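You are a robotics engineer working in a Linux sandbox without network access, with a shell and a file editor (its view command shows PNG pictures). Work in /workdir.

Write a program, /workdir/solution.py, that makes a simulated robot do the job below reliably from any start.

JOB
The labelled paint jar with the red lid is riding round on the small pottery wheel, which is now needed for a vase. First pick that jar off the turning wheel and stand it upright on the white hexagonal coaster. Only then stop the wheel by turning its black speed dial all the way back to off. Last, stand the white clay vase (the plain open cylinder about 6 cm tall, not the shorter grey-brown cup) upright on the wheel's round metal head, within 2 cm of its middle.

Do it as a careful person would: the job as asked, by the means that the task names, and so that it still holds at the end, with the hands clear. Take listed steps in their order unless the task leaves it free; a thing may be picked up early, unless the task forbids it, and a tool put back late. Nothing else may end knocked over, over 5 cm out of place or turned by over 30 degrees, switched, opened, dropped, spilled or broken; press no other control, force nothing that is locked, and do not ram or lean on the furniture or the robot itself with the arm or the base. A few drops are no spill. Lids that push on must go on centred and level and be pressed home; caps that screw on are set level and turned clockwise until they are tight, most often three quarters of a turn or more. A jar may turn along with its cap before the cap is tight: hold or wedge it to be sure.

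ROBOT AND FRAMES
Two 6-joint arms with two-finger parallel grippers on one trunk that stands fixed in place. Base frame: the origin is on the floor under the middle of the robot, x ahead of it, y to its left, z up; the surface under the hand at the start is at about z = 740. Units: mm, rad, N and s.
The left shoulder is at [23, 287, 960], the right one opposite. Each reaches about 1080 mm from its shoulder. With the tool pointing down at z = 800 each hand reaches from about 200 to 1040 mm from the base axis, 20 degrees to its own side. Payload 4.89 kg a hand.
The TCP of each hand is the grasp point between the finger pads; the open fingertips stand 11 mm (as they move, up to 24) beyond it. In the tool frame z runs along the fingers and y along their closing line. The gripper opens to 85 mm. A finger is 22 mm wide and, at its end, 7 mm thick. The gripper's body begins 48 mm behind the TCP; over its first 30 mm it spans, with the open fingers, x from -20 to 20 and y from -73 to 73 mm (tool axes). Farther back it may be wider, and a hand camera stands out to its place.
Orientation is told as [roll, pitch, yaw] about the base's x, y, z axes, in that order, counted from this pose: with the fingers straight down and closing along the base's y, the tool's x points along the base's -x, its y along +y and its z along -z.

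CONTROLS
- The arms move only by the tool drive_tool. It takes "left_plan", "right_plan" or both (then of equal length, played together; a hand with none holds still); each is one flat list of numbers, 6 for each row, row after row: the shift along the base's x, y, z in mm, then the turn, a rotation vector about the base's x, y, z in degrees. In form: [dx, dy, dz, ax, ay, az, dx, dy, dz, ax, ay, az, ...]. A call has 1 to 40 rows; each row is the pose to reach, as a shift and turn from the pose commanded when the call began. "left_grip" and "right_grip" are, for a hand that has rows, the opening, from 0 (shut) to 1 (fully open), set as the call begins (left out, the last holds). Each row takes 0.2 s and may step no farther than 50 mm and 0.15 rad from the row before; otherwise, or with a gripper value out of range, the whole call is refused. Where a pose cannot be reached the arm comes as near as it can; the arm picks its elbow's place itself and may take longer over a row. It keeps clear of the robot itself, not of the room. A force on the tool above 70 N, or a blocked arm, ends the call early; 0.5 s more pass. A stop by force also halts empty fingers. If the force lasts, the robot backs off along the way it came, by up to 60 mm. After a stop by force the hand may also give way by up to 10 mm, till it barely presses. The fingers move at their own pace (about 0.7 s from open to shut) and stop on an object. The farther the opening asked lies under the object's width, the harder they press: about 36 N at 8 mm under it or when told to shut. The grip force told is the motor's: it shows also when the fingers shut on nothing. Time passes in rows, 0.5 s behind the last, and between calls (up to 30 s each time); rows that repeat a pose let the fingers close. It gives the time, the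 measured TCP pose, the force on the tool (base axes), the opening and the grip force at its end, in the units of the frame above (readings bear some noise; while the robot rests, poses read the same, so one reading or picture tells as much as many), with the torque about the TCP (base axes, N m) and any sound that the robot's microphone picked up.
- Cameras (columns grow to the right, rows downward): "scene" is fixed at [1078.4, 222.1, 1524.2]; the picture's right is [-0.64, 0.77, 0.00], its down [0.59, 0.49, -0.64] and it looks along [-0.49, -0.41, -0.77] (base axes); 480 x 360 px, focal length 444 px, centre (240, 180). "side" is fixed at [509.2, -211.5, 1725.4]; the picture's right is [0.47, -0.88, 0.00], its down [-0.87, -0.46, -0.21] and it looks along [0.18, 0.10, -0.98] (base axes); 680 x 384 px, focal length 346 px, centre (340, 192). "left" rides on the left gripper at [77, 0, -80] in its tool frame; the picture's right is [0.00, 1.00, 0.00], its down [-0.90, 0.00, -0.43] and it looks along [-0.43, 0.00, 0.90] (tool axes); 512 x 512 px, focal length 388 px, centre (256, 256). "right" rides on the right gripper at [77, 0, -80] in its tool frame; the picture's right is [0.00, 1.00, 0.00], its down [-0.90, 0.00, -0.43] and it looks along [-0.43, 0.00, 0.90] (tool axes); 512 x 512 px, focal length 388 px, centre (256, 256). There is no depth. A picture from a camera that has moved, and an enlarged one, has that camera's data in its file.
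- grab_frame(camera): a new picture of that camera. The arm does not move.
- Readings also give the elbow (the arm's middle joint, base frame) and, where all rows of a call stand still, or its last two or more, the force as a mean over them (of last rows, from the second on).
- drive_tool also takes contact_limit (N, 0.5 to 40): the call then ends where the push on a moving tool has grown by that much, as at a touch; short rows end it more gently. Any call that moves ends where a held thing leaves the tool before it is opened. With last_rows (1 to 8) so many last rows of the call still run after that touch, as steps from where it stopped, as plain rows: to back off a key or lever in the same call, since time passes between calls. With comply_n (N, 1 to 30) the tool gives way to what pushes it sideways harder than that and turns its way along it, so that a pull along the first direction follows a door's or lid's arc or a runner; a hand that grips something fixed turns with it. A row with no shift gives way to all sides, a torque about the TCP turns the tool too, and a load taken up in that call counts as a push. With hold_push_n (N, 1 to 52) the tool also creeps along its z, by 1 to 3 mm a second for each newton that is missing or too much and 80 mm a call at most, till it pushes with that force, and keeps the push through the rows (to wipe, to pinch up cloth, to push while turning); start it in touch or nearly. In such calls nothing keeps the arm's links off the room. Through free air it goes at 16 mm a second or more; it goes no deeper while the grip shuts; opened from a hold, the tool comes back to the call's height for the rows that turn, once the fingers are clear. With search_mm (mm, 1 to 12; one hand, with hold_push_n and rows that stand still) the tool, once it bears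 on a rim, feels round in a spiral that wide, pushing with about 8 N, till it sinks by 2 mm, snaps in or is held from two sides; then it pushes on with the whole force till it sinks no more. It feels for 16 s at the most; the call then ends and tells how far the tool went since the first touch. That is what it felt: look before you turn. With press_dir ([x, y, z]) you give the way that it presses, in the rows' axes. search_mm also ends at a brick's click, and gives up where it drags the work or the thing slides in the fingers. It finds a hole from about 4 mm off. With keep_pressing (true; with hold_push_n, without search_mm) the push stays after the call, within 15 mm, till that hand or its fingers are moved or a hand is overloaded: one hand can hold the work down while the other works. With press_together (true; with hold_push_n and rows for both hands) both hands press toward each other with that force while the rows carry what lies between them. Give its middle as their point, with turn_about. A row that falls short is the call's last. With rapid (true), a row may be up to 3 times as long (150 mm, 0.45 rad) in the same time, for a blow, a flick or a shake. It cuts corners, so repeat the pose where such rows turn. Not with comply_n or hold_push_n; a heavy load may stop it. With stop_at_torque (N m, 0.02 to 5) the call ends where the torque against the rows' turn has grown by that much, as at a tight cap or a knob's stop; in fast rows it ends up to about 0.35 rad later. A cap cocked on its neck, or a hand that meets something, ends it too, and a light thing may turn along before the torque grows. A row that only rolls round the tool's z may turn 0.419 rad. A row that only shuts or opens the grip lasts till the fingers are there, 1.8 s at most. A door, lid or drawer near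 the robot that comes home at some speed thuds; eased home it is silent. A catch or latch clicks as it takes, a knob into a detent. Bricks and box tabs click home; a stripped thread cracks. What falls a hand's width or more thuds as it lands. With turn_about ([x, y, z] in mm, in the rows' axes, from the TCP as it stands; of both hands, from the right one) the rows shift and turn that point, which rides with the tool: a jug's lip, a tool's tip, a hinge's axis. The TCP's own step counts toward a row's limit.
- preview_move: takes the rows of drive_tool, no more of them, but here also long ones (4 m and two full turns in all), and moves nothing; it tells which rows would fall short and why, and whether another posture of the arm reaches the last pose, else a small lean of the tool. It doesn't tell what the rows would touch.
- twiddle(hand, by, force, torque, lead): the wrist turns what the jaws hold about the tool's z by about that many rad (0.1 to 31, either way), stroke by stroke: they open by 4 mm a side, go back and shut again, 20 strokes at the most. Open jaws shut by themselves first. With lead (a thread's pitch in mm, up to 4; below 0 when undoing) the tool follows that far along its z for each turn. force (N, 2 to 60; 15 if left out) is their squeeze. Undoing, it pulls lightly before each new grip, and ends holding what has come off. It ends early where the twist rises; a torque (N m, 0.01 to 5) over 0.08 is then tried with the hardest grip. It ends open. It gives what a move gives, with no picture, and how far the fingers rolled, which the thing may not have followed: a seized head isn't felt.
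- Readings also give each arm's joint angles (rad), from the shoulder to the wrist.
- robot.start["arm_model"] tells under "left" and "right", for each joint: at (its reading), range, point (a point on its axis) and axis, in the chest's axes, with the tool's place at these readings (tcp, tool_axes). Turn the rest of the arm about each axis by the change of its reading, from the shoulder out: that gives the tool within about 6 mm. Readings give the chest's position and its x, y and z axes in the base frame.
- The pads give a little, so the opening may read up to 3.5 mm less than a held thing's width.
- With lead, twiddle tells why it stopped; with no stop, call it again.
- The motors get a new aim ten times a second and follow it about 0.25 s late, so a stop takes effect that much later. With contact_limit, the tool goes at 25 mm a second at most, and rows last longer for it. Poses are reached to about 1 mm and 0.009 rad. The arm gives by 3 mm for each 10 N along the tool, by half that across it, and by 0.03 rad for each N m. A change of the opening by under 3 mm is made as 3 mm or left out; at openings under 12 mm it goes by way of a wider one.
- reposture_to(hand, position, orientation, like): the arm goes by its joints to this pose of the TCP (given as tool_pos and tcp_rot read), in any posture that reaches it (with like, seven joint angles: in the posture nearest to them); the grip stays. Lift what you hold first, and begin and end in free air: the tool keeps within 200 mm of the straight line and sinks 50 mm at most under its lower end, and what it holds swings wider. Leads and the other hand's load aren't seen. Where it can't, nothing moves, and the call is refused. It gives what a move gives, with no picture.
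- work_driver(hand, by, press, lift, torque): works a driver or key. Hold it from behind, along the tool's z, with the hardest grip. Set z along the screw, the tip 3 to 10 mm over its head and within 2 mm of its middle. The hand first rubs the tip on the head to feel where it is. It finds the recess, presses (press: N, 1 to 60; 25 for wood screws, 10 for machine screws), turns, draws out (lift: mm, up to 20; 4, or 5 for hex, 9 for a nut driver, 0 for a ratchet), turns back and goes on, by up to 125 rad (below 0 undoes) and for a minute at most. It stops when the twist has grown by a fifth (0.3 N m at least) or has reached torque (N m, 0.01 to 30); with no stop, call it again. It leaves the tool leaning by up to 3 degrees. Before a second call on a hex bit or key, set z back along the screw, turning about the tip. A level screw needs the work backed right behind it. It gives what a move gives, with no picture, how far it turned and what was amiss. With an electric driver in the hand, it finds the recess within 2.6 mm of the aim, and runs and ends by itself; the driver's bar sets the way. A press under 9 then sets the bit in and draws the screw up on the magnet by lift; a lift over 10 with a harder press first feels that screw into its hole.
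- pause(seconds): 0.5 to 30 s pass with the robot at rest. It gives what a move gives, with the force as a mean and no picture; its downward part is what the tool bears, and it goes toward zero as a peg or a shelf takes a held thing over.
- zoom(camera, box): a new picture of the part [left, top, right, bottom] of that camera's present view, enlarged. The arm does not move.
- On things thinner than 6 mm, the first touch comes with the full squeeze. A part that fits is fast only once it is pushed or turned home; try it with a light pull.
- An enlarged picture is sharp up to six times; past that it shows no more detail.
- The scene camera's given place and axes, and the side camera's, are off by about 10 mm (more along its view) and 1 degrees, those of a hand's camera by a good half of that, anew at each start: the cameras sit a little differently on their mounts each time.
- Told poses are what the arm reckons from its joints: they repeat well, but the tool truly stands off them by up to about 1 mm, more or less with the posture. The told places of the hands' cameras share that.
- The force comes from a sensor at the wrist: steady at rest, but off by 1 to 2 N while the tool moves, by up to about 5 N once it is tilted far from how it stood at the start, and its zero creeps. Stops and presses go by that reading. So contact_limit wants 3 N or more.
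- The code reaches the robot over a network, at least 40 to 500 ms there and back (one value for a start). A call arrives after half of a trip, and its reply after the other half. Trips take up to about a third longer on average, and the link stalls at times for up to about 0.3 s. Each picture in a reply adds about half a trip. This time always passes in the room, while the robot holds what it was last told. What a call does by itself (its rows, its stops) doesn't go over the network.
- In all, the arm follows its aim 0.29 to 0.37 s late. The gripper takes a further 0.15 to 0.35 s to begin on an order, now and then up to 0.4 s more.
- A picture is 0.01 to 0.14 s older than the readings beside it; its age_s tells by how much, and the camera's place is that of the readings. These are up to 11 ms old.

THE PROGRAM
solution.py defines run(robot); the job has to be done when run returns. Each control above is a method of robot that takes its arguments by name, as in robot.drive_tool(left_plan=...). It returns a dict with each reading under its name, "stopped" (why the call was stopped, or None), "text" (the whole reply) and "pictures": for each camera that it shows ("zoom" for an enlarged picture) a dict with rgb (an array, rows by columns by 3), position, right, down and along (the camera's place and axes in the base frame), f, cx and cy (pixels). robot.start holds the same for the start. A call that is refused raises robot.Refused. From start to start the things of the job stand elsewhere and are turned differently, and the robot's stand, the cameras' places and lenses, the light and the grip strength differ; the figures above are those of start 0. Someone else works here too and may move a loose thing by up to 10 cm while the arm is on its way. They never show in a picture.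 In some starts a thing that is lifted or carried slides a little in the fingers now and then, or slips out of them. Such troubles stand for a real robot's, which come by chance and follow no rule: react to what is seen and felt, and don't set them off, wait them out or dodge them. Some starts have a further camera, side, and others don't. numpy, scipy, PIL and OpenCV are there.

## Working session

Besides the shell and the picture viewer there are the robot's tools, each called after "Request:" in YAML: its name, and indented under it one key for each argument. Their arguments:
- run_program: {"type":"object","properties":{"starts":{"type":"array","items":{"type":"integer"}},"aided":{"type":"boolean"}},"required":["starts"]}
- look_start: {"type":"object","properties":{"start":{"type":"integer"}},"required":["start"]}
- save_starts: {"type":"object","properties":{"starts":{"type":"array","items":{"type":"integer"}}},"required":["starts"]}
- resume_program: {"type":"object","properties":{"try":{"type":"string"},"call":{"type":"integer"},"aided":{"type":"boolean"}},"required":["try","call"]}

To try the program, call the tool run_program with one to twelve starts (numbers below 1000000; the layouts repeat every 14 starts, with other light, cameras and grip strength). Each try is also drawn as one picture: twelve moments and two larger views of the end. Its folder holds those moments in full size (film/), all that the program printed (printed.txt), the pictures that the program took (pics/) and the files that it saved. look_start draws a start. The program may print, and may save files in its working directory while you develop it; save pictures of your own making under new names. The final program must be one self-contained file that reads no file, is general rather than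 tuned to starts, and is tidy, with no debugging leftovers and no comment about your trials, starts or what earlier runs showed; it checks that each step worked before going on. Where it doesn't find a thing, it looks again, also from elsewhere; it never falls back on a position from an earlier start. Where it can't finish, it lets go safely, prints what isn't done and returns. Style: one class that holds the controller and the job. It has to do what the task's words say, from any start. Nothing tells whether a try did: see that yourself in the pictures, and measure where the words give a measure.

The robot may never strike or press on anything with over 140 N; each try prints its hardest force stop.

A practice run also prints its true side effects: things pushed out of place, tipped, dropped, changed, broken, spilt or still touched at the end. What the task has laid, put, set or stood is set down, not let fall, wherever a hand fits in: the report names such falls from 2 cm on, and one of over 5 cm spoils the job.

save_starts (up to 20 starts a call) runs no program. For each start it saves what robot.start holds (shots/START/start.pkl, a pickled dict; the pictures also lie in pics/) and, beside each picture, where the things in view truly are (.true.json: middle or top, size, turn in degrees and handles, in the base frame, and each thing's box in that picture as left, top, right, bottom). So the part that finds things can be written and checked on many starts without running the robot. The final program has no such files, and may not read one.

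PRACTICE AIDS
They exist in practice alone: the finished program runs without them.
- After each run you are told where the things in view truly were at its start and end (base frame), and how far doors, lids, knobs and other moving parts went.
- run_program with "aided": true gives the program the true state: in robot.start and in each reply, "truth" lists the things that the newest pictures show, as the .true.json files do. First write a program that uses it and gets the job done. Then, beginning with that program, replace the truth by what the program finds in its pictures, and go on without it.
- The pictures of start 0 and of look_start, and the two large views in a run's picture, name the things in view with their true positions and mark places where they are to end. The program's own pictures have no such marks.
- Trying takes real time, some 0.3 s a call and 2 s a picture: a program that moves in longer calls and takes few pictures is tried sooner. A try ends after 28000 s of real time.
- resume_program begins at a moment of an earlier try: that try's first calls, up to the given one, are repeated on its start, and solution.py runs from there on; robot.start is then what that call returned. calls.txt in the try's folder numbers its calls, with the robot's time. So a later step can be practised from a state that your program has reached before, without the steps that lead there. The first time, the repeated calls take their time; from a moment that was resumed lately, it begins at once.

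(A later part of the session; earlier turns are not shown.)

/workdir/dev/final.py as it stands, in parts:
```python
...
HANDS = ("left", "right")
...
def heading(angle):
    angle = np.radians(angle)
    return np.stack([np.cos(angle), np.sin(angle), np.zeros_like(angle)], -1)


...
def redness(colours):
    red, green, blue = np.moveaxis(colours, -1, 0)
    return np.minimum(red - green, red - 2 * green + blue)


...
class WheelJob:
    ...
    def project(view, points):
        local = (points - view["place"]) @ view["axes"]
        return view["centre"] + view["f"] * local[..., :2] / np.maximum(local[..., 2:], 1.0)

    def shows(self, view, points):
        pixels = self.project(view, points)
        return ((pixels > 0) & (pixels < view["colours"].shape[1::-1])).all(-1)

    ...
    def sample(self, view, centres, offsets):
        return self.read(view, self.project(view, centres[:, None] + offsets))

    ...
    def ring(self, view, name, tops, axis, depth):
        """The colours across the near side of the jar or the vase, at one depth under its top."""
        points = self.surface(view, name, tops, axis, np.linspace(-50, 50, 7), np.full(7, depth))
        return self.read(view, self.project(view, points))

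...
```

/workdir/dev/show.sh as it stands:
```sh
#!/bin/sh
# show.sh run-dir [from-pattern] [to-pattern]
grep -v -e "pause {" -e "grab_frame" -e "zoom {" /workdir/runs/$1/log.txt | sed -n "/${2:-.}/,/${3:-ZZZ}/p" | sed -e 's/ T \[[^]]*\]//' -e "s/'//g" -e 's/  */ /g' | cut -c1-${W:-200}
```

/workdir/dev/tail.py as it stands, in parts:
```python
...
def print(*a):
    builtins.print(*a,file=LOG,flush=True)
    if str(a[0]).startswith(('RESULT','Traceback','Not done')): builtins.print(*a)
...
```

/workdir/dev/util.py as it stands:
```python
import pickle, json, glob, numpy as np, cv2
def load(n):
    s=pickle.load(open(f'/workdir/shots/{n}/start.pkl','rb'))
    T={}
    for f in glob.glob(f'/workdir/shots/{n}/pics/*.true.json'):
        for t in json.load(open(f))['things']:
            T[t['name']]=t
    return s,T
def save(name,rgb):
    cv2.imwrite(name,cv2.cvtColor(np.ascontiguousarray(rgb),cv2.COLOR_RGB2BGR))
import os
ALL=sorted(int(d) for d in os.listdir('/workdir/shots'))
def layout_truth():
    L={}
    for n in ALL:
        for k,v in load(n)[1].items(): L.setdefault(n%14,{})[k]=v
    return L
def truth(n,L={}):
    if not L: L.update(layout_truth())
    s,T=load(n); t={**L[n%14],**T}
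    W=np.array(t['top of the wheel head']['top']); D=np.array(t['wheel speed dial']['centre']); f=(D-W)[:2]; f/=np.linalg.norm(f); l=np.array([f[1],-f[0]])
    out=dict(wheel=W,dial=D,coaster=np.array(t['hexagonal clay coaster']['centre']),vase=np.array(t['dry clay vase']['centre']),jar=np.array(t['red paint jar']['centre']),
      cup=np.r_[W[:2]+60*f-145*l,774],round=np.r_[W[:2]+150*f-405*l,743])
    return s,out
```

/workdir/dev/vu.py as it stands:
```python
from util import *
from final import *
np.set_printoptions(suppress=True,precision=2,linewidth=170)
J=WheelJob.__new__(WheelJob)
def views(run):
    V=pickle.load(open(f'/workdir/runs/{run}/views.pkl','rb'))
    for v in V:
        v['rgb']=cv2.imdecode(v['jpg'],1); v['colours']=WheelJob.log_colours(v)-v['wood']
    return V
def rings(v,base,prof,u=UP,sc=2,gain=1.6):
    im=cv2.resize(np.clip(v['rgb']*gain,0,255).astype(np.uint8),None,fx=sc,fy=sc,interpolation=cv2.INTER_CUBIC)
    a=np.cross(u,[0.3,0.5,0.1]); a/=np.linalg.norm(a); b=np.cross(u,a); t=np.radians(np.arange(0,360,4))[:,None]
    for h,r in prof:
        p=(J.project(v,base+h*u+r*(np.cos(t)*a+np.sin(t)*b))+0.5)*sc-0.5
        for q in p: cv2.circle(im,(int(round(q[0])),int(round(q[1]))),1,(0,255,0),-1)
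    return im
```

View /workdir/runs/021_start37/film.png

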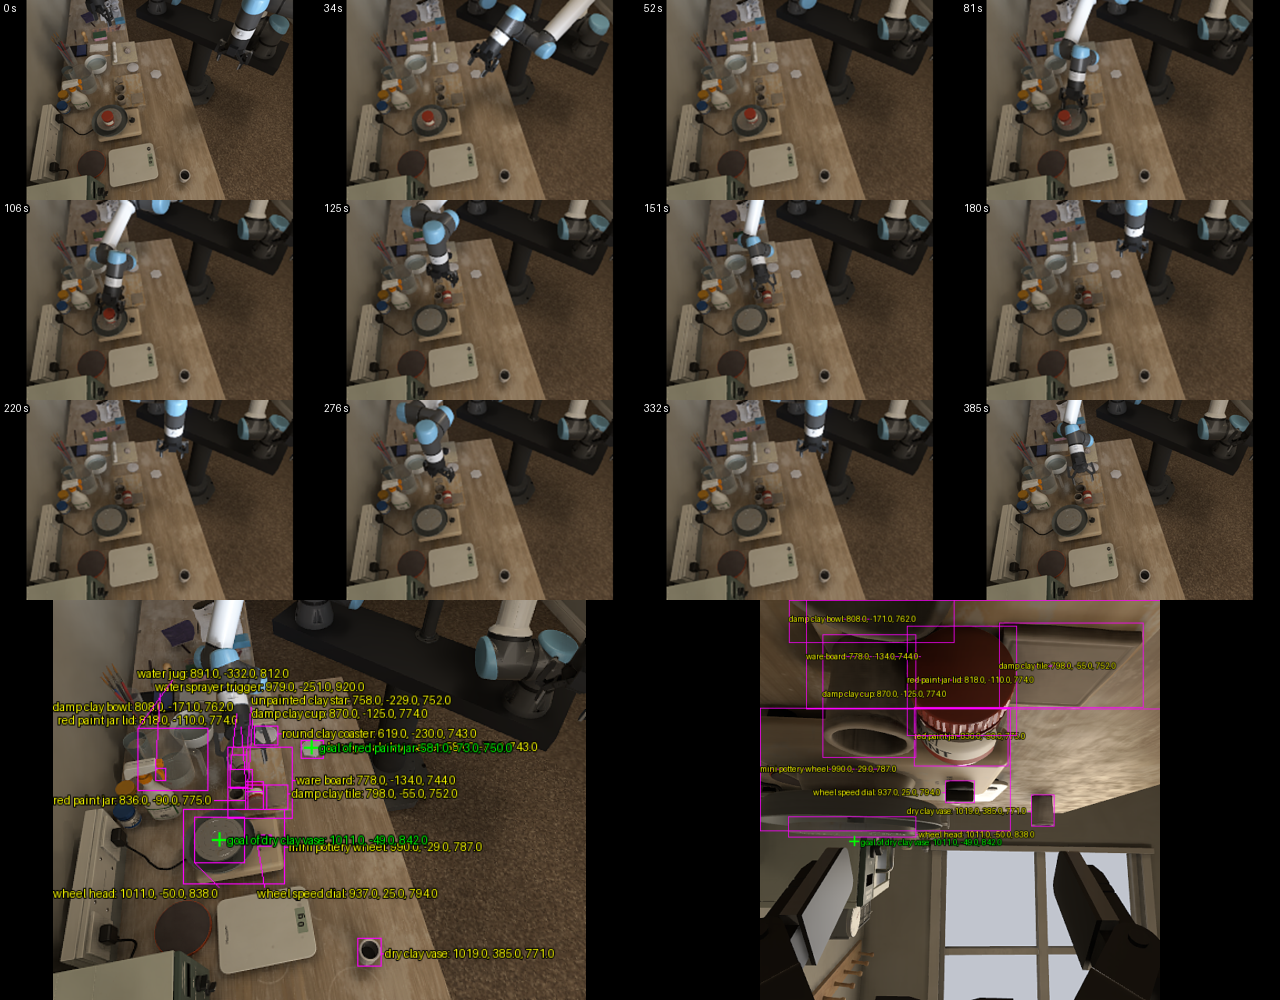

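```bash
cd /workdir && for s in 39 40; do echo "== $s"; W=150 sh dev/show.sh 021_start$s "INJECT" | grep -v -e "rows=[0-9]* {\(left\|right\)_grip: 1.0}" -e "contact_limit: 8} .* 0.[01] $" -e "^let_go" -e "^park" -e "TRUTH orbit" -e "^find_fallen" -e "^stand_up" -e "^free_spot" | head -84; done
```

```text
== 39
INJECT jar 78 of 466
 #33 t=102.8 r rows=6 {} -> [893.8 -82.2 924.9 14.2 40.1] F [ 0.2 1.3 -1.7] open 52.5 33.7 
 TRUTH red paint jar [889. -83. 921.] tilt 0 now None
 #34 t=104.4 r rows=4 {right_grip: 0.72} -> [834.7 -80.1 925.5 15.5 40.3] F [ 0.4 1.3 -0.5] open 61.4 0.1 heard: thud
 TRUTH red paint jar [791. -95. 782.] tilt 89 now None
 TRUTH damp clay cup [ 828. -149. 774.] tilt 0 now None
 #35 t=106.5 r rows=3 {right_grip: 0.0} -> [834.8 -80.1 925.5 15.5 40.2] F [-0.1 1.1 -0.2] open 0.0 27.4 
 #37 t=111.4 r rows=9 {} -> [796.9 -90.7 994.9 15.5 40.2] F [ 0. 1.7 -0.1] open 85.1 0.1 
 search jar z 803 [(0.64, [790.6, -101.8]), (0.28, [758.3, -94.8])] err [-0.5 -6.8]
 body jar [14] 0.95 [790.8 -96.1 771. ] 180 0.0 err [ -0.2 -1.1 -11. ]
 body jar [15, 16] 0.93 [790.8 -92.1 779. ] 180 0.0 err [-0.2 2.9 -3. ]
 body jar [15, 16] 0.95 [790.8 -95.4 781.7] -178 0.0 err [-0.2 -0.4 -0.3]
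 = find_fallen (array([790.8, -95.4, 781.7]), array([-1., -0., 0.]))
 = free_spot [ 649.4 -100.8 803.4]
 #50 t=138.7 r rows=17 {} -> [787.8 -96. 858.2 1.9 54.9] F [ 0. 2.3 -0.1] open 85.1 0.1 
 #51 t=140.9 r rows=7 {contact_limit: 8, right_grip: 0.87} -> [788.1 -94.8 833.8 2.3 54.8] F [-0.2 2.1 -0.2] open 74.2 0.0 
 #53 t=145.9 r rows=3 {right_grip: 0.0} -> [788.3 -95.9 789. 1.9 55.1] F [ 0.3 1.9 -0.3] open 52.5 33.6 
 #54 t=147.7 r rows=5 {} -> [788.4 -96.1 818.8 1.9 55.1] F [ 0.6 2.3 -1.9] open 52.5 33.6 
 TRUTH red paint jar [790. -96. 812.] tilt 90 now None
set_down jar [ 649.4 -100.8 774.4 16.9 -35. ]
 #55 t=153.0 r rows=23 {} -> [ 649.1 -100.6 824.2 16.7 -35.1] F [ 0.2 -0.7 0.7] open 52.5 33.1 
 TRUTH red paint jar [ 642. -102. 822.] tilt 1 now None
 #56 t=155.9 r rows=11 {contact_limit: 6} -> [ 649.5 -100.7 786.7 16.7 -34.7] F [ 0.7 -0.8 0.8] open 52.5 33.2 
 TRUTH red paint jar [ 642. -103. 785.] tilt 1 now None
 #57 t=159.1 r rows=38 {contact_limit: 4} -> [ 649.6 -101.1 772.2 16.8 -34.9] F [ 0.7 -0.8 1.9] open 52.5 33.5 stopped in row 13 (right hand): the for
 TRUTH red paint jar [ 643. -103. 770.] tilt 1 now None
 #59 t=163.6 r rows=9 {} -> [ 611.6 -112.7 841.9 16.8 -34.9] F [ 0.9 -0.5 1.5] open 85.1 0.0 
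 search jar z 803 [(1.0, [642.4, -103.1]), (0.21, [619.6, -128.7])] err [-0.6 -0.1]
pick jar right [ 642.4 -103.1 774.4 16.9 40. ]
 search jar z 803 [(0.99, [641.9, -102.9]), (0.32, [640.7, -107.3])] err [-1.1 0.1]
 #66 t=175.7 r rows=12 {contact_limit: 8, right_grip: 1.0} -> [ 642.5 -102.7 814.7 17.1 40. ] F [-0.4 0.9 -0.1] open 85.1 0.0 
 #68 t=180.7 r rows=3 {right_grip: 0.0} -> [ 642.3 -103. 773.8 17.2 40. ] F [ 0.7 1.6 -0.1] open 51.8 33.6 
 #69 t=182.5 r rows=5 {} -> [ 642.1 -102.9 804.4 17.1 39.9] F [ 0. 0.8 -1.4] open 51.8 33.8 
 TRUTH red paint jar [ 642. -103. 801.] tilt 0 now None
 = pick True
set_down jar [506.3 -67.6 781.4 24.7 40. ]
 #70 t=186.2 r rows=15 {} -> [506.4 -67.9 831.1 24.5 40.2] F [ 0.5 0.9 -1. ] open 51.8 33.4 
 TRUTH red paint jar [507. -67. 827.] tilt 0 now None
aim_jar [506.3 -67.6 781.4 24.7 40. ]
 seat [ 3.3 28.8] err [ 2.4 -0.4]
 search coaster z 747 [(1.0, [507.2, -68.0]), (0.37, [603.8, -62.0])] err [-0.8 -0. ]
 = aim_jar [504.2 -69.4 781.6 24.6 40. ]
 #73 t=190.5 r rows=11 {contact_limit: 6} -> [504.6 -69.3 793.9 24.5 39.9] F [ 0.4 0.8 -0.5] open 51.8 33.3 
 TRUTH red paint jar [505. -69. 790.] tilt 0 now None
 #74 t=193.4 r rows=38 {contact_limit: 4} -> [504. -69. 780.9 24.4 39.9] F [0.6 1.3 0.6] open 51.8 33.6 stopped in row 12 (right hand): the force on t
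 TRUTH red paint jar [504. -69. 777.] tilt 0 now None
 #76 t=197.9 r rows=9 {} -> [467.2 -85.7 850.7 24.5 40.3] F [ 0.5 0.9 -0.2] open 85.1 0.1 
 search jar z 810 [(0.99, [503.5, -69.5]), (0.13, [542.7, -91.9])] err [-0.5 -0.5]
 search coaster z 747 [(0.43, [508.0, -68.0]), (0.35, [430.8, -29.1])] err [ 0. -0.]
RESULT jar [504. -69. 777.] [508. -68. 743.]
pick jar right [503.5 -69.5 781.4 24.6 40. ]
 search jar z 810 [(0.98, [503.1, -69.9]), (0.38, [505.5, -73.6])] err [-0.9 -0.9]
 #83 t=210.6 r rows=12 {contact_limit: 8, right_grip: 1.0} -> [502.9 -69.3 821.7 24.7 40. ] F [0.5 1.2 0.1] open 85.1 0.1 
 #85 t=215.5 r rows=3 {right_grip: 0.0} -> [504. -69.8 781. 24.1 39.9] F [0. 0.7 0.2] open 51.8 33.4 
 #86 t=217.2 r rows=5 {} -> [503.8 -69.9 810.9 24.2 39.9] F [ 0.4 0.8 -1.2] open 51.8 33.3 
 TRUTH red paint jar [504. -69. 807.] tilt 1 now None
 = pick True
set_down jar [982.5 -83.8 876.4 12.2 40. ]
 #87 t=221.6 r rows=18 {} -> [982.1 -83.9 927.2 12.4 40. ] F [ 0.1 1.6 -1.6] open 51.8 33.4 
 TRUTH red paint jar [983. -84. 923.] tilt 1 now None
 #88 t=224.7 r rows=12 {contact_limit: 6} -> [982.9 -84. 888.2 11.9 40. ] F [ 0.7 1.2 -1. ] open 51.8 34.0 
 TRUTH red paint jar [983. -83. 884.] tilt 1 now None
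 #89 t=227.6 r rows=38 {contact_limit: 4} -> [982.3 -84. 876.6 11.9 40. ] F [0.5 0.9 0.5] open 51.8 33.8 stopped in row 11 (right hand): the force on 
 #91 t=231.9 r rows=9 {} -> [943.8 -92.2 946.4 11.9 40. ] F [ 0.4 1.6 -0.8] open 85.1 0.0 
transfer jar coaster
 search jar z 905 [(0.99, [970.9, -78.1]), (0.73, [1064.3, -52.6])] err [1.9 0.9]
pick jar right [974.5 -83.8 876.4 12.3 40. ]
 search wheel z 842 [(0.89, [976.0, -83.8]), (0.73, [975.2, -88.1])] err [-0. 1.2]
 #98 t=243.7 r rows=18 {contact_limit: 8, right_grip: 0.93} -> [925.1 -94.4 876.1 12.3 40.1] F [0.4 1.5 0. ] open 79.4 0.0 
 #104 t=281.9 r rows=3 {right_grip: 0.0} -> [971.6 -84.9 877.3 12.3 40.3] F [ 0.4 1.4 -0.6] open 53.1 33.5 
 #105 t=283.6 r rows=5 {} -> [972.2 -85. 906.5 12.3 40. ] F [ 0.4 1.4 -1.4] open 53.1 33.7 
 TRUTH red paint jar [967. -86. 901.] tilt 1 now None
 = pick True
set_down jar [507.2 -68. 781.4 24.6 40. ]
INJECT jar 119 of 465
 #106 t=285.8 r rows=7 {} -> [852.6 -80.5 925.3 15.4 40. ] F [ 0.6 1. -1.4] open 53.1 33.2 
 TRUTH red paint jar [848. -81. 920.] tilt 1 now None
 #107 t=287.3 r rows=4 {right_grip: 0.77} -> [794.1 -78.3 924.7 17.1 40.3] F [0.5 1.1 0. ] open 65.6 0.1 heard: thud
 TRUTH red paint jar [ 815. -118. 778.] tilt 85 now None
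 TRUTH damp clay cup [ 826. -166. 774.] tilt 0 now None
 #108 t=289.4 r rows=3 {right_grip: 0.0} -> [794.1 -78.3 924.8 17.1 40.3] F [ 0.5 1.1 -0.1] open 0.0 25.6 
 #110 t=294.3 r rows=9 {} -> [755. -90.3 995. 17. 40. ] F [ 0.7 1.4 -0.2] open 85.1 0.1 
 search jar z 803 [(0.58, [784.2, -118.5]), (0.47, [816.6, -117.3])] err [-30.8 -0.5]
 body jar [25] 0.95 [ 818.1 -126.3 771. ] 180 0.0 err [ 3.1 -8.3 -7. ]
== 40
INJECT jar 87 of 368
 #32 t=101.8 r rows=7 {} -> [900.3 -38.4 925.4 16.9 40. ] F [ 0. 0.2 -1.7] open 53.7 40.7 
 TRUTH red paint jar [914. -34. 920.] tilt 0 now None
 #33 t=103.6 r rows=4 {right_grip: 0.71} -> [850.1 -3.6 924.6 20.4 40.2] F [-0.3 0.2 -0.9] open 60.0 0.2 
 TRUTH red paint jar [713. 131. 777.] tilt 52 now None
 #34 t=105.9 r rows=3 {right_grip: 0.0} -> [850.1 -3.6 924.6 20.4 40.2] F [-0.3 0.3 -1. ] open 0.0 33.5 
 TRUTH red paint jar [747. 131. 770.] tilt 0 now None
 #36 t=111.1 r rows=9 {} -> [812.7 -18.1 994.6 20.4 40.2] F [-0.5 0.9 -1.1] open 85.2 0.0 
 search jar z 803 [(0.3, [761.6, 90.9]), (0.07, [977.8, -32.0])] err [ 14.6 -40.1]
 body jar [14] 0.61 [746.1 128.4 771. ] 0 1.0 err [-0.9 -2.6 1. ]
 body jar [15, 16] 0.92 [750.1 128.4 771. ] 0 1.0 err [ 3.1 -2.6 1. ]
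 body jar [15, 16] 0.93 [748.8 131.7 769. ] 0 0.9999999999999999 err [ 1.8 0.7 -1. ]
 = find_fallen (array([748.8, 131.7, 769. ]), array([0., 0., 1.]))
pick jar right [748.8 131.7 771.7 10. 40. ]
 search jar z 802 [(0.99, [748.6, 131.0]), (0.35, [749.9, 126.7])] err [ 1.6 -0. ]
 #49 t=139.9 r rows=12 {contact_limit: 8, right_grip: 1.0} -> [748.2 131.4 813. 10.2 40. ] F [-0.3 0.8 -1.1] open 85.2 0.1 
 #51 t=145.1 r rows=3 {right_grip: 0.0} -> [749.2 131.6 772.5 9.7 40.2] F [-0.8 0.3 -0.3] open 52.8 40.2 
 #52 t=147.0 r rows=5 {} -> [749.5 131.9 802.3 9.7 40. ] F [-0.2 1.1 -2.2] open 52.8 40.4 
 TRUTH red paint jar [747. 131. 800.] tilt 0 now None
 = pick True
set_down jar [668.1 121.5 781.4 32.2 40. ]
 #53 t=150.8 r rows=14 {} -> [667.7 121.7 831.4 32.3 40. ] F [-0.2 1. -1.4] open 52.8 40.6 
 TRUTH red paint jar [666. 120. 829.] tilt 0 now None
aim_jar [668.1 121.5 781.4 32.2 40. ]
 seat [-1. 29.8] err [ 1.3 -1.3]
 search coaster z 747 [(0.95, [667.3, 122.8]), (0.38, [679.3, 217.0])] err [-0.7 -1.2]
 = aim_jar [668.2 123.3 780.6 32.3 40. ]
 #56 t=155.9 r rows=12 {contact_limit: 6} -> [668.4 122.9 792.3 32.3 40. ] F [-0.4 0.5 -1.1] open 52.8 39.7 
 TRUTH red paint jar [666. 122. 790.] tilt 1 now None
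 #57 t=159.2 r rows=38 {contact_limit: 4} -> [668.3 123.2 779.3 32.2 40.2] F [0.1 0.5 0.1] open 52.8 40.2 stopped in row 12 (right hand): the force on
 TRUTH red paint jar [666. 122. 777.] tilt 0 now None
 #59 t=163.9 r rows=9 {} -> [634.4 101.3 849.3 32.2 40.2] F [ 0. 0.6 -0.3] open 84.9 0.1 
 search jar z 810 [(0.99, [665.5, 120.2]), (0.11, [672.4, 79.1])] err [-0.5 -1.8]
 search coaster z 747 [(0.75, [667.3, 122.3]), (0.43, [593.5, 132.9])] err [-0.7 -1.7]
RESULT jar [666. 122. 777.] [668. 124. 743.]
pick jar right [665.5 120.2 781.4 32.2 40. ]
 search jar z 809 [(0.82, [667.6, 121.4]), (0.39, [674.6, 115.1])] err [ 1.6 -0.6]
 #66 t=178.3 r rows=13 {contact_limit: 8, right_grip: 1.0} -> [666.2 121.1 820.7 32.3 40.1] F [-0.2 0.3 -0.1] open 84.9 0.0 
 #68 t=183.5 r rows=3 {right_grip: 0.0} -> [667.3 120.8 780.5 32.2 39.9] F [-0.1 0.9 -0.2] open 52.5 40.4 
 #69 t=185.4 r rows=5 {} -> [667.7 120.9 810.8 32.2 39.6] F [ 0.3 0.4 -1.4] open 52.5 39.6 
 TRUTH red paint jar [667. 121. 807.] tilt 0 now None
 = pick True
set_down jar [982.5 -86.8 876.4 12. 40. ]
 #70 t=189.5 r rows=16 {} -> [981.8 -87.5 925.9 12. 40. ] F [-0.2 0.7 -1.9] open 52.5 40.4 
 TRUTH red paint jar [982. -88. 922.] tilt 0 now None
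 #71 t=192.7 r rows=11 {contact_limit: 6} -> [982.5 -86.2 888.6 12. 40. ] F [-0.4 0.8 -1.4] open 52.5 40.2 
 TRUTH red paint jar [983. -86. 885.] tilt 0 now None
 #72 t=195.9 r rows=38 {contact_limit: 4} -> [983. -86.7 875.8 12. 40. ] F [-0.3 0.5 -0.3] open 52.5 40.0 stopped in row 12 (right hand): the force on
 #74 t=200.7 r rows=9 {} -> [943.6 -94.9 945.7 12. 40. ] F [ 0. 0.8 -1.3] open 85.2 0.1 
transfer jar coaster
 search jar z 905 [(0.99, [979.9, -79.8]), (0.74, [1078.2, -52.5])] err [-0.1 -1.8]
pick jar right [974.5 -86.8 876.4 12.1 40. ]
 search wheel z 842 [(0.81, [975.0, -85.8]), (0.37, [972.1, -91.1])] err [-1. -0.8]
 #81 t=213.9 r rows=18 {contact_limit: 8, right_grip: 0.93} -> [921.3 -98.1 876.6 12. 39.9] F [-0.4 0.4 -1. ] open 79.2 0.0 
 #87 t=255.5 r rows=3 {right_grip: 0.0} -> [972.1 -87. 876.2 12.1 39.6] F [-0.5 0.4 -0.9] open 51.9 40.5 
 #88 t=257.4 r rows=5 {} -> [972.3 -86.9 906. 12. 39.8] F [-0.3 0.1 -2.3] open 51.9 40.4 
 TRUTH red paint jar [968. -88. 902.] tilt 1 now None
 = pick True
set_down jar [667.3 122.8 781.4 32.3 40. ]
INJECT jar 123 of 370
 #89 t=259.9 r rows=8 {} -> [870.9 -17.1 925.2 18.7 40. ] F [-0.5 0.3 -1.4] open 51.9 40.4 
 TRUTH red paint jar [866. -19. 921.] tilt 1 now None
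 #90 t=261.7 r rows=4 {right_grip: 0.77} -> [821.1 16.9 925.2 22. 40. ] F [-0.3 0.2 -0.5] open 65.1 0.2 heard: thud
 TRUTH red paint jar [856. -4. 816.] tilt 0 now None
 #91 t=264.0 r rows=3 {right_grip: 0.0} -> [821.2 16.9 925.2 22. 40. ] F [-0.2 0.5 -0.5] open 0.0 29.1 
 #93 t=269.3 r rows=9 {} -> [784.4 2.1 994.6 22. 40. ] F [-0.4 1.3 -0.6] open 85.2 0.0 
 search jar z 803 [(0.9, [892.6, -2.8]), (0.43, [850.5, -5.1])] err [36.6 1.2]
Not done no hand can bring the jar to its place
```

```bash
cd /workdir/dev && cat > t_fall.py <<'E'
from vu import *
import sys
def crop(v,p,half=55,n=260):
    c=J.project(v,p); h=half*v['f']/np.linalg.norm(p-v['place'])
    M=np.array([[n/2/h,0,n/2-c[0]*n/2/h],[0,n/2/h,n/2-c[1]*n/2/h]])
    return cv2.warpAffine(np.clip(v['rgb']*1.4,0,255).astype(np.uint8),M,(n,n),flags=cv2.INTER_CUBIC)
if __name__=='__main__':
    rows=[]
    for run,ids in (('021_start38',(14,15,16)),('021_start37',(14,15,16)),('021_start39',(25,26,27))):
        V=views(run); rows.append(np.hstack([crop(V[i],np.array(V[ids[-1]]['truth']['red paint jar']['centre'])) for i in ids]))
    V=views('021_start40'); rows2=[crop(V[i],np.array(V[i]['truth']['red paint jar']['centre'])) for i in (15,16)]+[crop(V[25],np.array([856,-4,816.]))]
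    im=np.hstack([np.vstack(rows),np.vstack(rows2)])
    cv2.imwrite('m.png',im[...,::-1])
E
python t_fall.py
```

```text
Traceback (most recent call last):
  File "/workdir/dev/t_fall.py", line 11, in <module>
    V=views('021_start40'); rows2=[crop(V[i],np.array(V[i]['truth']['red paint jar']['centre'])) for i in (15,16)]+[crop(V[25],np.array([856,-4,816.]))]
                                                                                                                         ~^^^^
IndexError: list index out of range
```

View /workdir/dev/m.png

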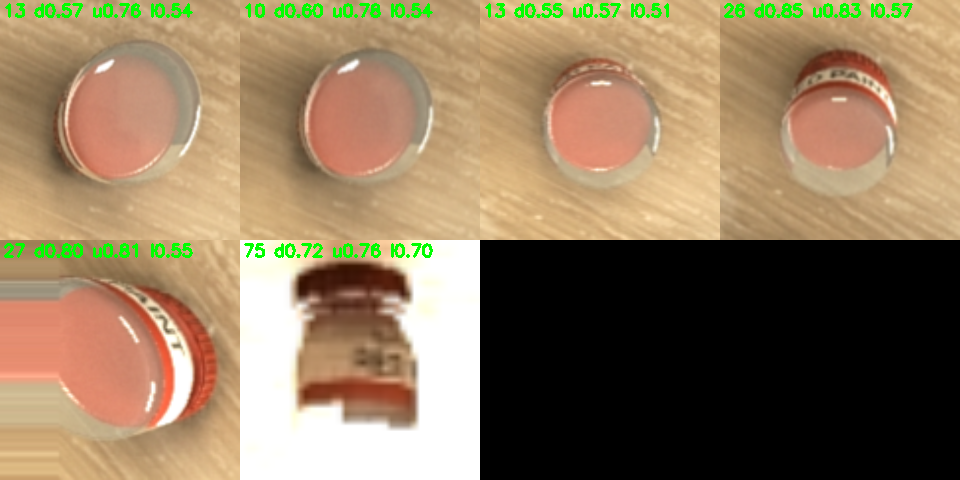

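```bash
cd /workdir/dev && sed -i 's/crop(V\[25\],np.array(\[856/crop(V[-1],np.array([856/' t_fall.py && python t_fall.py
```

```text
(no output)
```

View /workdir/dev/m.png

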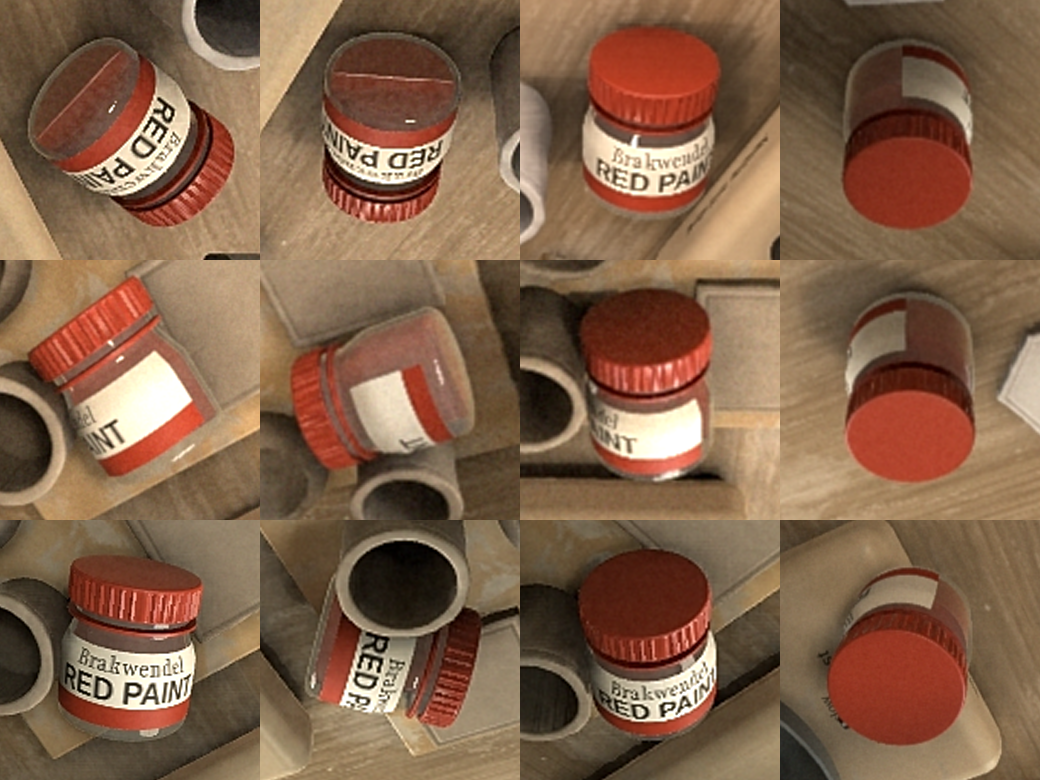

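```bash
cd /workdir/dev && cat > t_prof.py <<'E'
from vu import *
import glob
def jarpose(t):
    c=np.array(t['red paint jar']['centre']); l=np.array(t['red paint jar lid']['centre']); a=(l-c); n=np.linalg.norm(a)
    if abs(n-27)>2.5: return None
    a/=n; return c+33.4*a, a
def data():
    out=[]
    for run in [r.split('/')[-1] for r in sorted(glob.glob('/workdir/runs/012_*')+glob.glob('/workdir/runs/021_*')+glob.glob('/workdir/runs/019_start33'))]:
        V=views(run)
        for i,v in enumerate(V):
            if v['camera'] not in HANDS or v.get('held'): continue
            t=v['lying'][2] if 'lying' in v else (V[i+1] if i+1<len(V) and V[i+1]['n']-v['n']<=3 else v)['truth']
            if 'red paint jar lid' not in t: continue
            p=jarpose(t)
            if p is None or p[0][2]>870: continue
            mid=p[0]-31.7*p[1]
            if not J.shows(v,mid+40*heading(np.arange(0,360,90.))).all() or np.linalg.norm(mid-v['place'])>420: continue
            out.append((run,i,v,*p))
    return out
if __name__=='__main__':
    D=data(); seen=set()
    for run,i,v,top,a in D:
        mid=top-31.7*a; s=v['place']-mid; f=s@a/np.linalg.norm(s)
        key=(run,tuple((mid/15).round()),round(f*4))
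        if key in seen or a[2]>0.9: continue
        seen.add(key)
        prof=[np.nanmedian(redness(J.ring(v,'jar',top[None],a,d))) for d in (3,10,14,17,21,30,40,50,55,59)]
        end=top if f>0 else top-63.4*a
        u=np.cross(a,s); u/=np.linalg.norm(u); o=heading(np.arange(0,360,30.))[:,:2]@np.array([u,np.cross(a,u)])
        face=redness(J.sample(v,end[None],np.vstack([17*o,8*o])))
        print(run,i,'az%5.2f'%a[2],'facing%5.2f'%f,'face %5.2f %5.2f'%tuple(np.nanpercentile(face,[20,50])),' '.join('%5.2f'%x for x in prof))
E
python t_prof.py 2>/dev/null | sort -k4,5 | awk 'NR%1==0' | cut -c1-130 | head -70
```

```text
021_start37 14 az 0.00 facing 0.11 face  0.28  0.36  0.58  0.59  0.18  0.54  0.30 -0.06 -0.07  0.59  0.51 -0.02
021_start37 16 az 0.00 facing 0.65 face  0.36  0.40  0.60  0.55  0.76  0.35  0.13 -0.05 -0.07  0.48  0.43  0.22
021_start39 14 az 0.00 facing 0.08 face  0.54  0.57  0.61  0.57  0.03  0.54  0.15  0.30  0.31  0.37  0.23 -0.06
021_start39 16 az 0.00 facing 0.66 face  0.43  0.48  0.57  0.54  0.99  0.40  0.28  0.31 -0.08 -0.07 -0.06 -0.05
021_start39 17 az 0.00 facing 0.53 face  0.42  0.45  0.51  0.50  0.46  0.56  0.23  0.31  0.29 -0.06 -0.07 -0.07
021_start39 15 az 0.00 facing-0.19 face -0.01  0.01  0.52  0.57  0.43  0.28  0.32  0.09  0.06  0.34  0.36  0.32
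021_start37 15 az 0.00 facing-0.26 face  0.00  0.04  0.57  0.60  0.30  0.49  0.22 -0.06 -0.08  0.51  0.43  0.15
021_start39 25 az 0.08 facing 0.32 face  0.29  0.33  0.59  0.54  0.29  0.50  0.10 -0.08 -0.08  0.58  0.57  0.02
021_start39 27 az 0.08 facing 0.70 face  0.46  0.49  0.59  0.55  0.87  0.48  0.10 -0.08 -0.08  0.49  0.48  0.32
021_start39 28 az 0.08 facing 0.54 face  0.42  0.45  0.58  0.58  0.52  0.54  0.05 -0.08 -0.08  0.53  0.53  0.16
021_start39 26 az 0.08 facing-0.11 face -0.01 -0.00  0.40  0.53  0.47  0.16  0.35 -0.09 -0.08  0.40  0.55  0.28
021_start39 39 az 0.11 facing 0.30 face  0.26  0.27  0.63  0.58  0.12  0.38  0.08 -0.08 -0.08  0.59  0.51 -0.05
021_start39 41 az 0.11 facing 0.72 face  0.45  0.48  0.56  0.52  1.16  0.27  0.03 -0.09 -0.09  0.52  0.53  0.30
021_start39 47 az 0.11 facing 0.45 face  0.37  0.42  0.53  0.46  0.54  0.07 -0.04 -0.12 -0.12  0.55  0.13 -0.09
021_start39 40 az 0.11 facing-0.05 face -0.03 -0.03  0.54  0.49  0.17  0.32  0.01 -0.08 -0.06  0.59  0.54  0.23
012_start25 19 az 0.38 facing 0.50 face  0.58  0.60  0.61  0.58  0.43  0.54  0.07 -0.10 -0.09  0.42  0.55  0.29
012_start25 14 az 0.40 facing 0.21 face  0.28  0.34  0.58  0.58  0.14  0.49 -0.00 -0.11 -0.09  0.55  0.55 -0.02
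012_start25 16 az 0.40 facing-0.36 face -0.06 -0.05  0.51  0.52  0.44  0.10  0.35 -0.11 -0.09  0.56  0.56 -0.01
012_start16 16 az-0.04 facing 0.01 face  0.57  0.61  0.62  0.62  0.03  0.51  0.03 -0.12 -0.11  0.62  0.52 -0.06
021_start37 18 az-0.04 facing 0.14 face  0.09  0.14  0.58  0.58  0.24  0.50  0.27 -0.06 -0.07  0.60  0.53 -0.01
012_start19 18 az-0.04 facing 0.42 face  0.50  0.54  0.61  0.62  0.40  0.36  0.08 -0.11 -0.11  0.64  0.57 -0.03
012_start16 18 az-0.04 facing 0.51 face  0.55  0.56  0.61  0.58  0.58  0.25  0.03 -0.12 -0.11  0.63  0.49 -0.02
021_start38 16 az-0.04 facing 0.60 face  0.53  0.54  0.59  0.57  0.62  0.18 -0.04 -0.11 -0.10  0.58  0.34  0.01
021_start37 20 az-0.04 facing 0.62 face  0.34  0.37  0.57  0.60  0.63  0.37  0.17 -0.06 -0.07  0.45  0.43  0.21
012_start19 13 az-0.04 facing-0.11 face -0.06 -0.05  0.60  0.60  0.17  0.42  0.02 -0.12 -0.10  0.63  0.61  0.16
012_start16 13 az-0.04 facing-0.22 face -0.03 -0.01  0.62  0.59  0.11  0.51  0.09 -0.13 -0.10  0.63  0.46  0.33
012_start14 20 az-0.04 facing-0.25 face  0.00  0.03  0.53  0.52  0.39  0.18  0.17 -0.11 -0.12  0.61  0.59  0.14
012_start19 14 az-0.04 facing-0.26 face -0.00  0.02  0.59  0.56  0.26  0.37  0.09 -0.11 -0.10  0.62  0.51  0.24
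012_start19 21 az-0.04 facing-0.39 face  0.07  0.11  0.47  0.56  0.44  0.25  0.30 -0.12 -0.11  0.61  0.52  0.15
021_start38 14 az-0.04 facing-0.53 face  0.14  0.20  0.26  0.55  0.55  0.47  0.57 -0.10 -0.06  0.57  0.59  0.12
012_start14 22 az-0.04 facing-0.65 face  0.21  0.22  0.08  0.34  0.36  0.41  0.46 -0.10 -0.12  0.53  0.42 -0.06
021_start38 15 az-0.04 facing-0.67 face  0.22  0.26  0.14  0.47  0.46  0.62  0.65 -0.09 -0.08  0.45  0.53  0.14
012_start16 15 az-0.04 facing-0.68 face  0.14  0.16  0.29  0.26  0.64  0.25  0.49 -0.14 -0.12  0.52  0.21  0.07
012_start19 15 az-0.04 facing-0.71 face  0.14  0.17  0.37  0.35  0.60  0.45  0.53 -0.10 -0.10  0.46  0.29  0.20
012_start24 22 az-0.07 facing-0.81 face  0.26  0.34  0.48  0.50  0.64  0.55  0.52  0.03 -0.11  0.39  0.49  0.19
019_start33 14 az-1.00 facing-0.97 face  0.10  0.13  0.13  0.12  0.11  0.11  0.12  0.05  0.03  0.06  0.04  0.32
```

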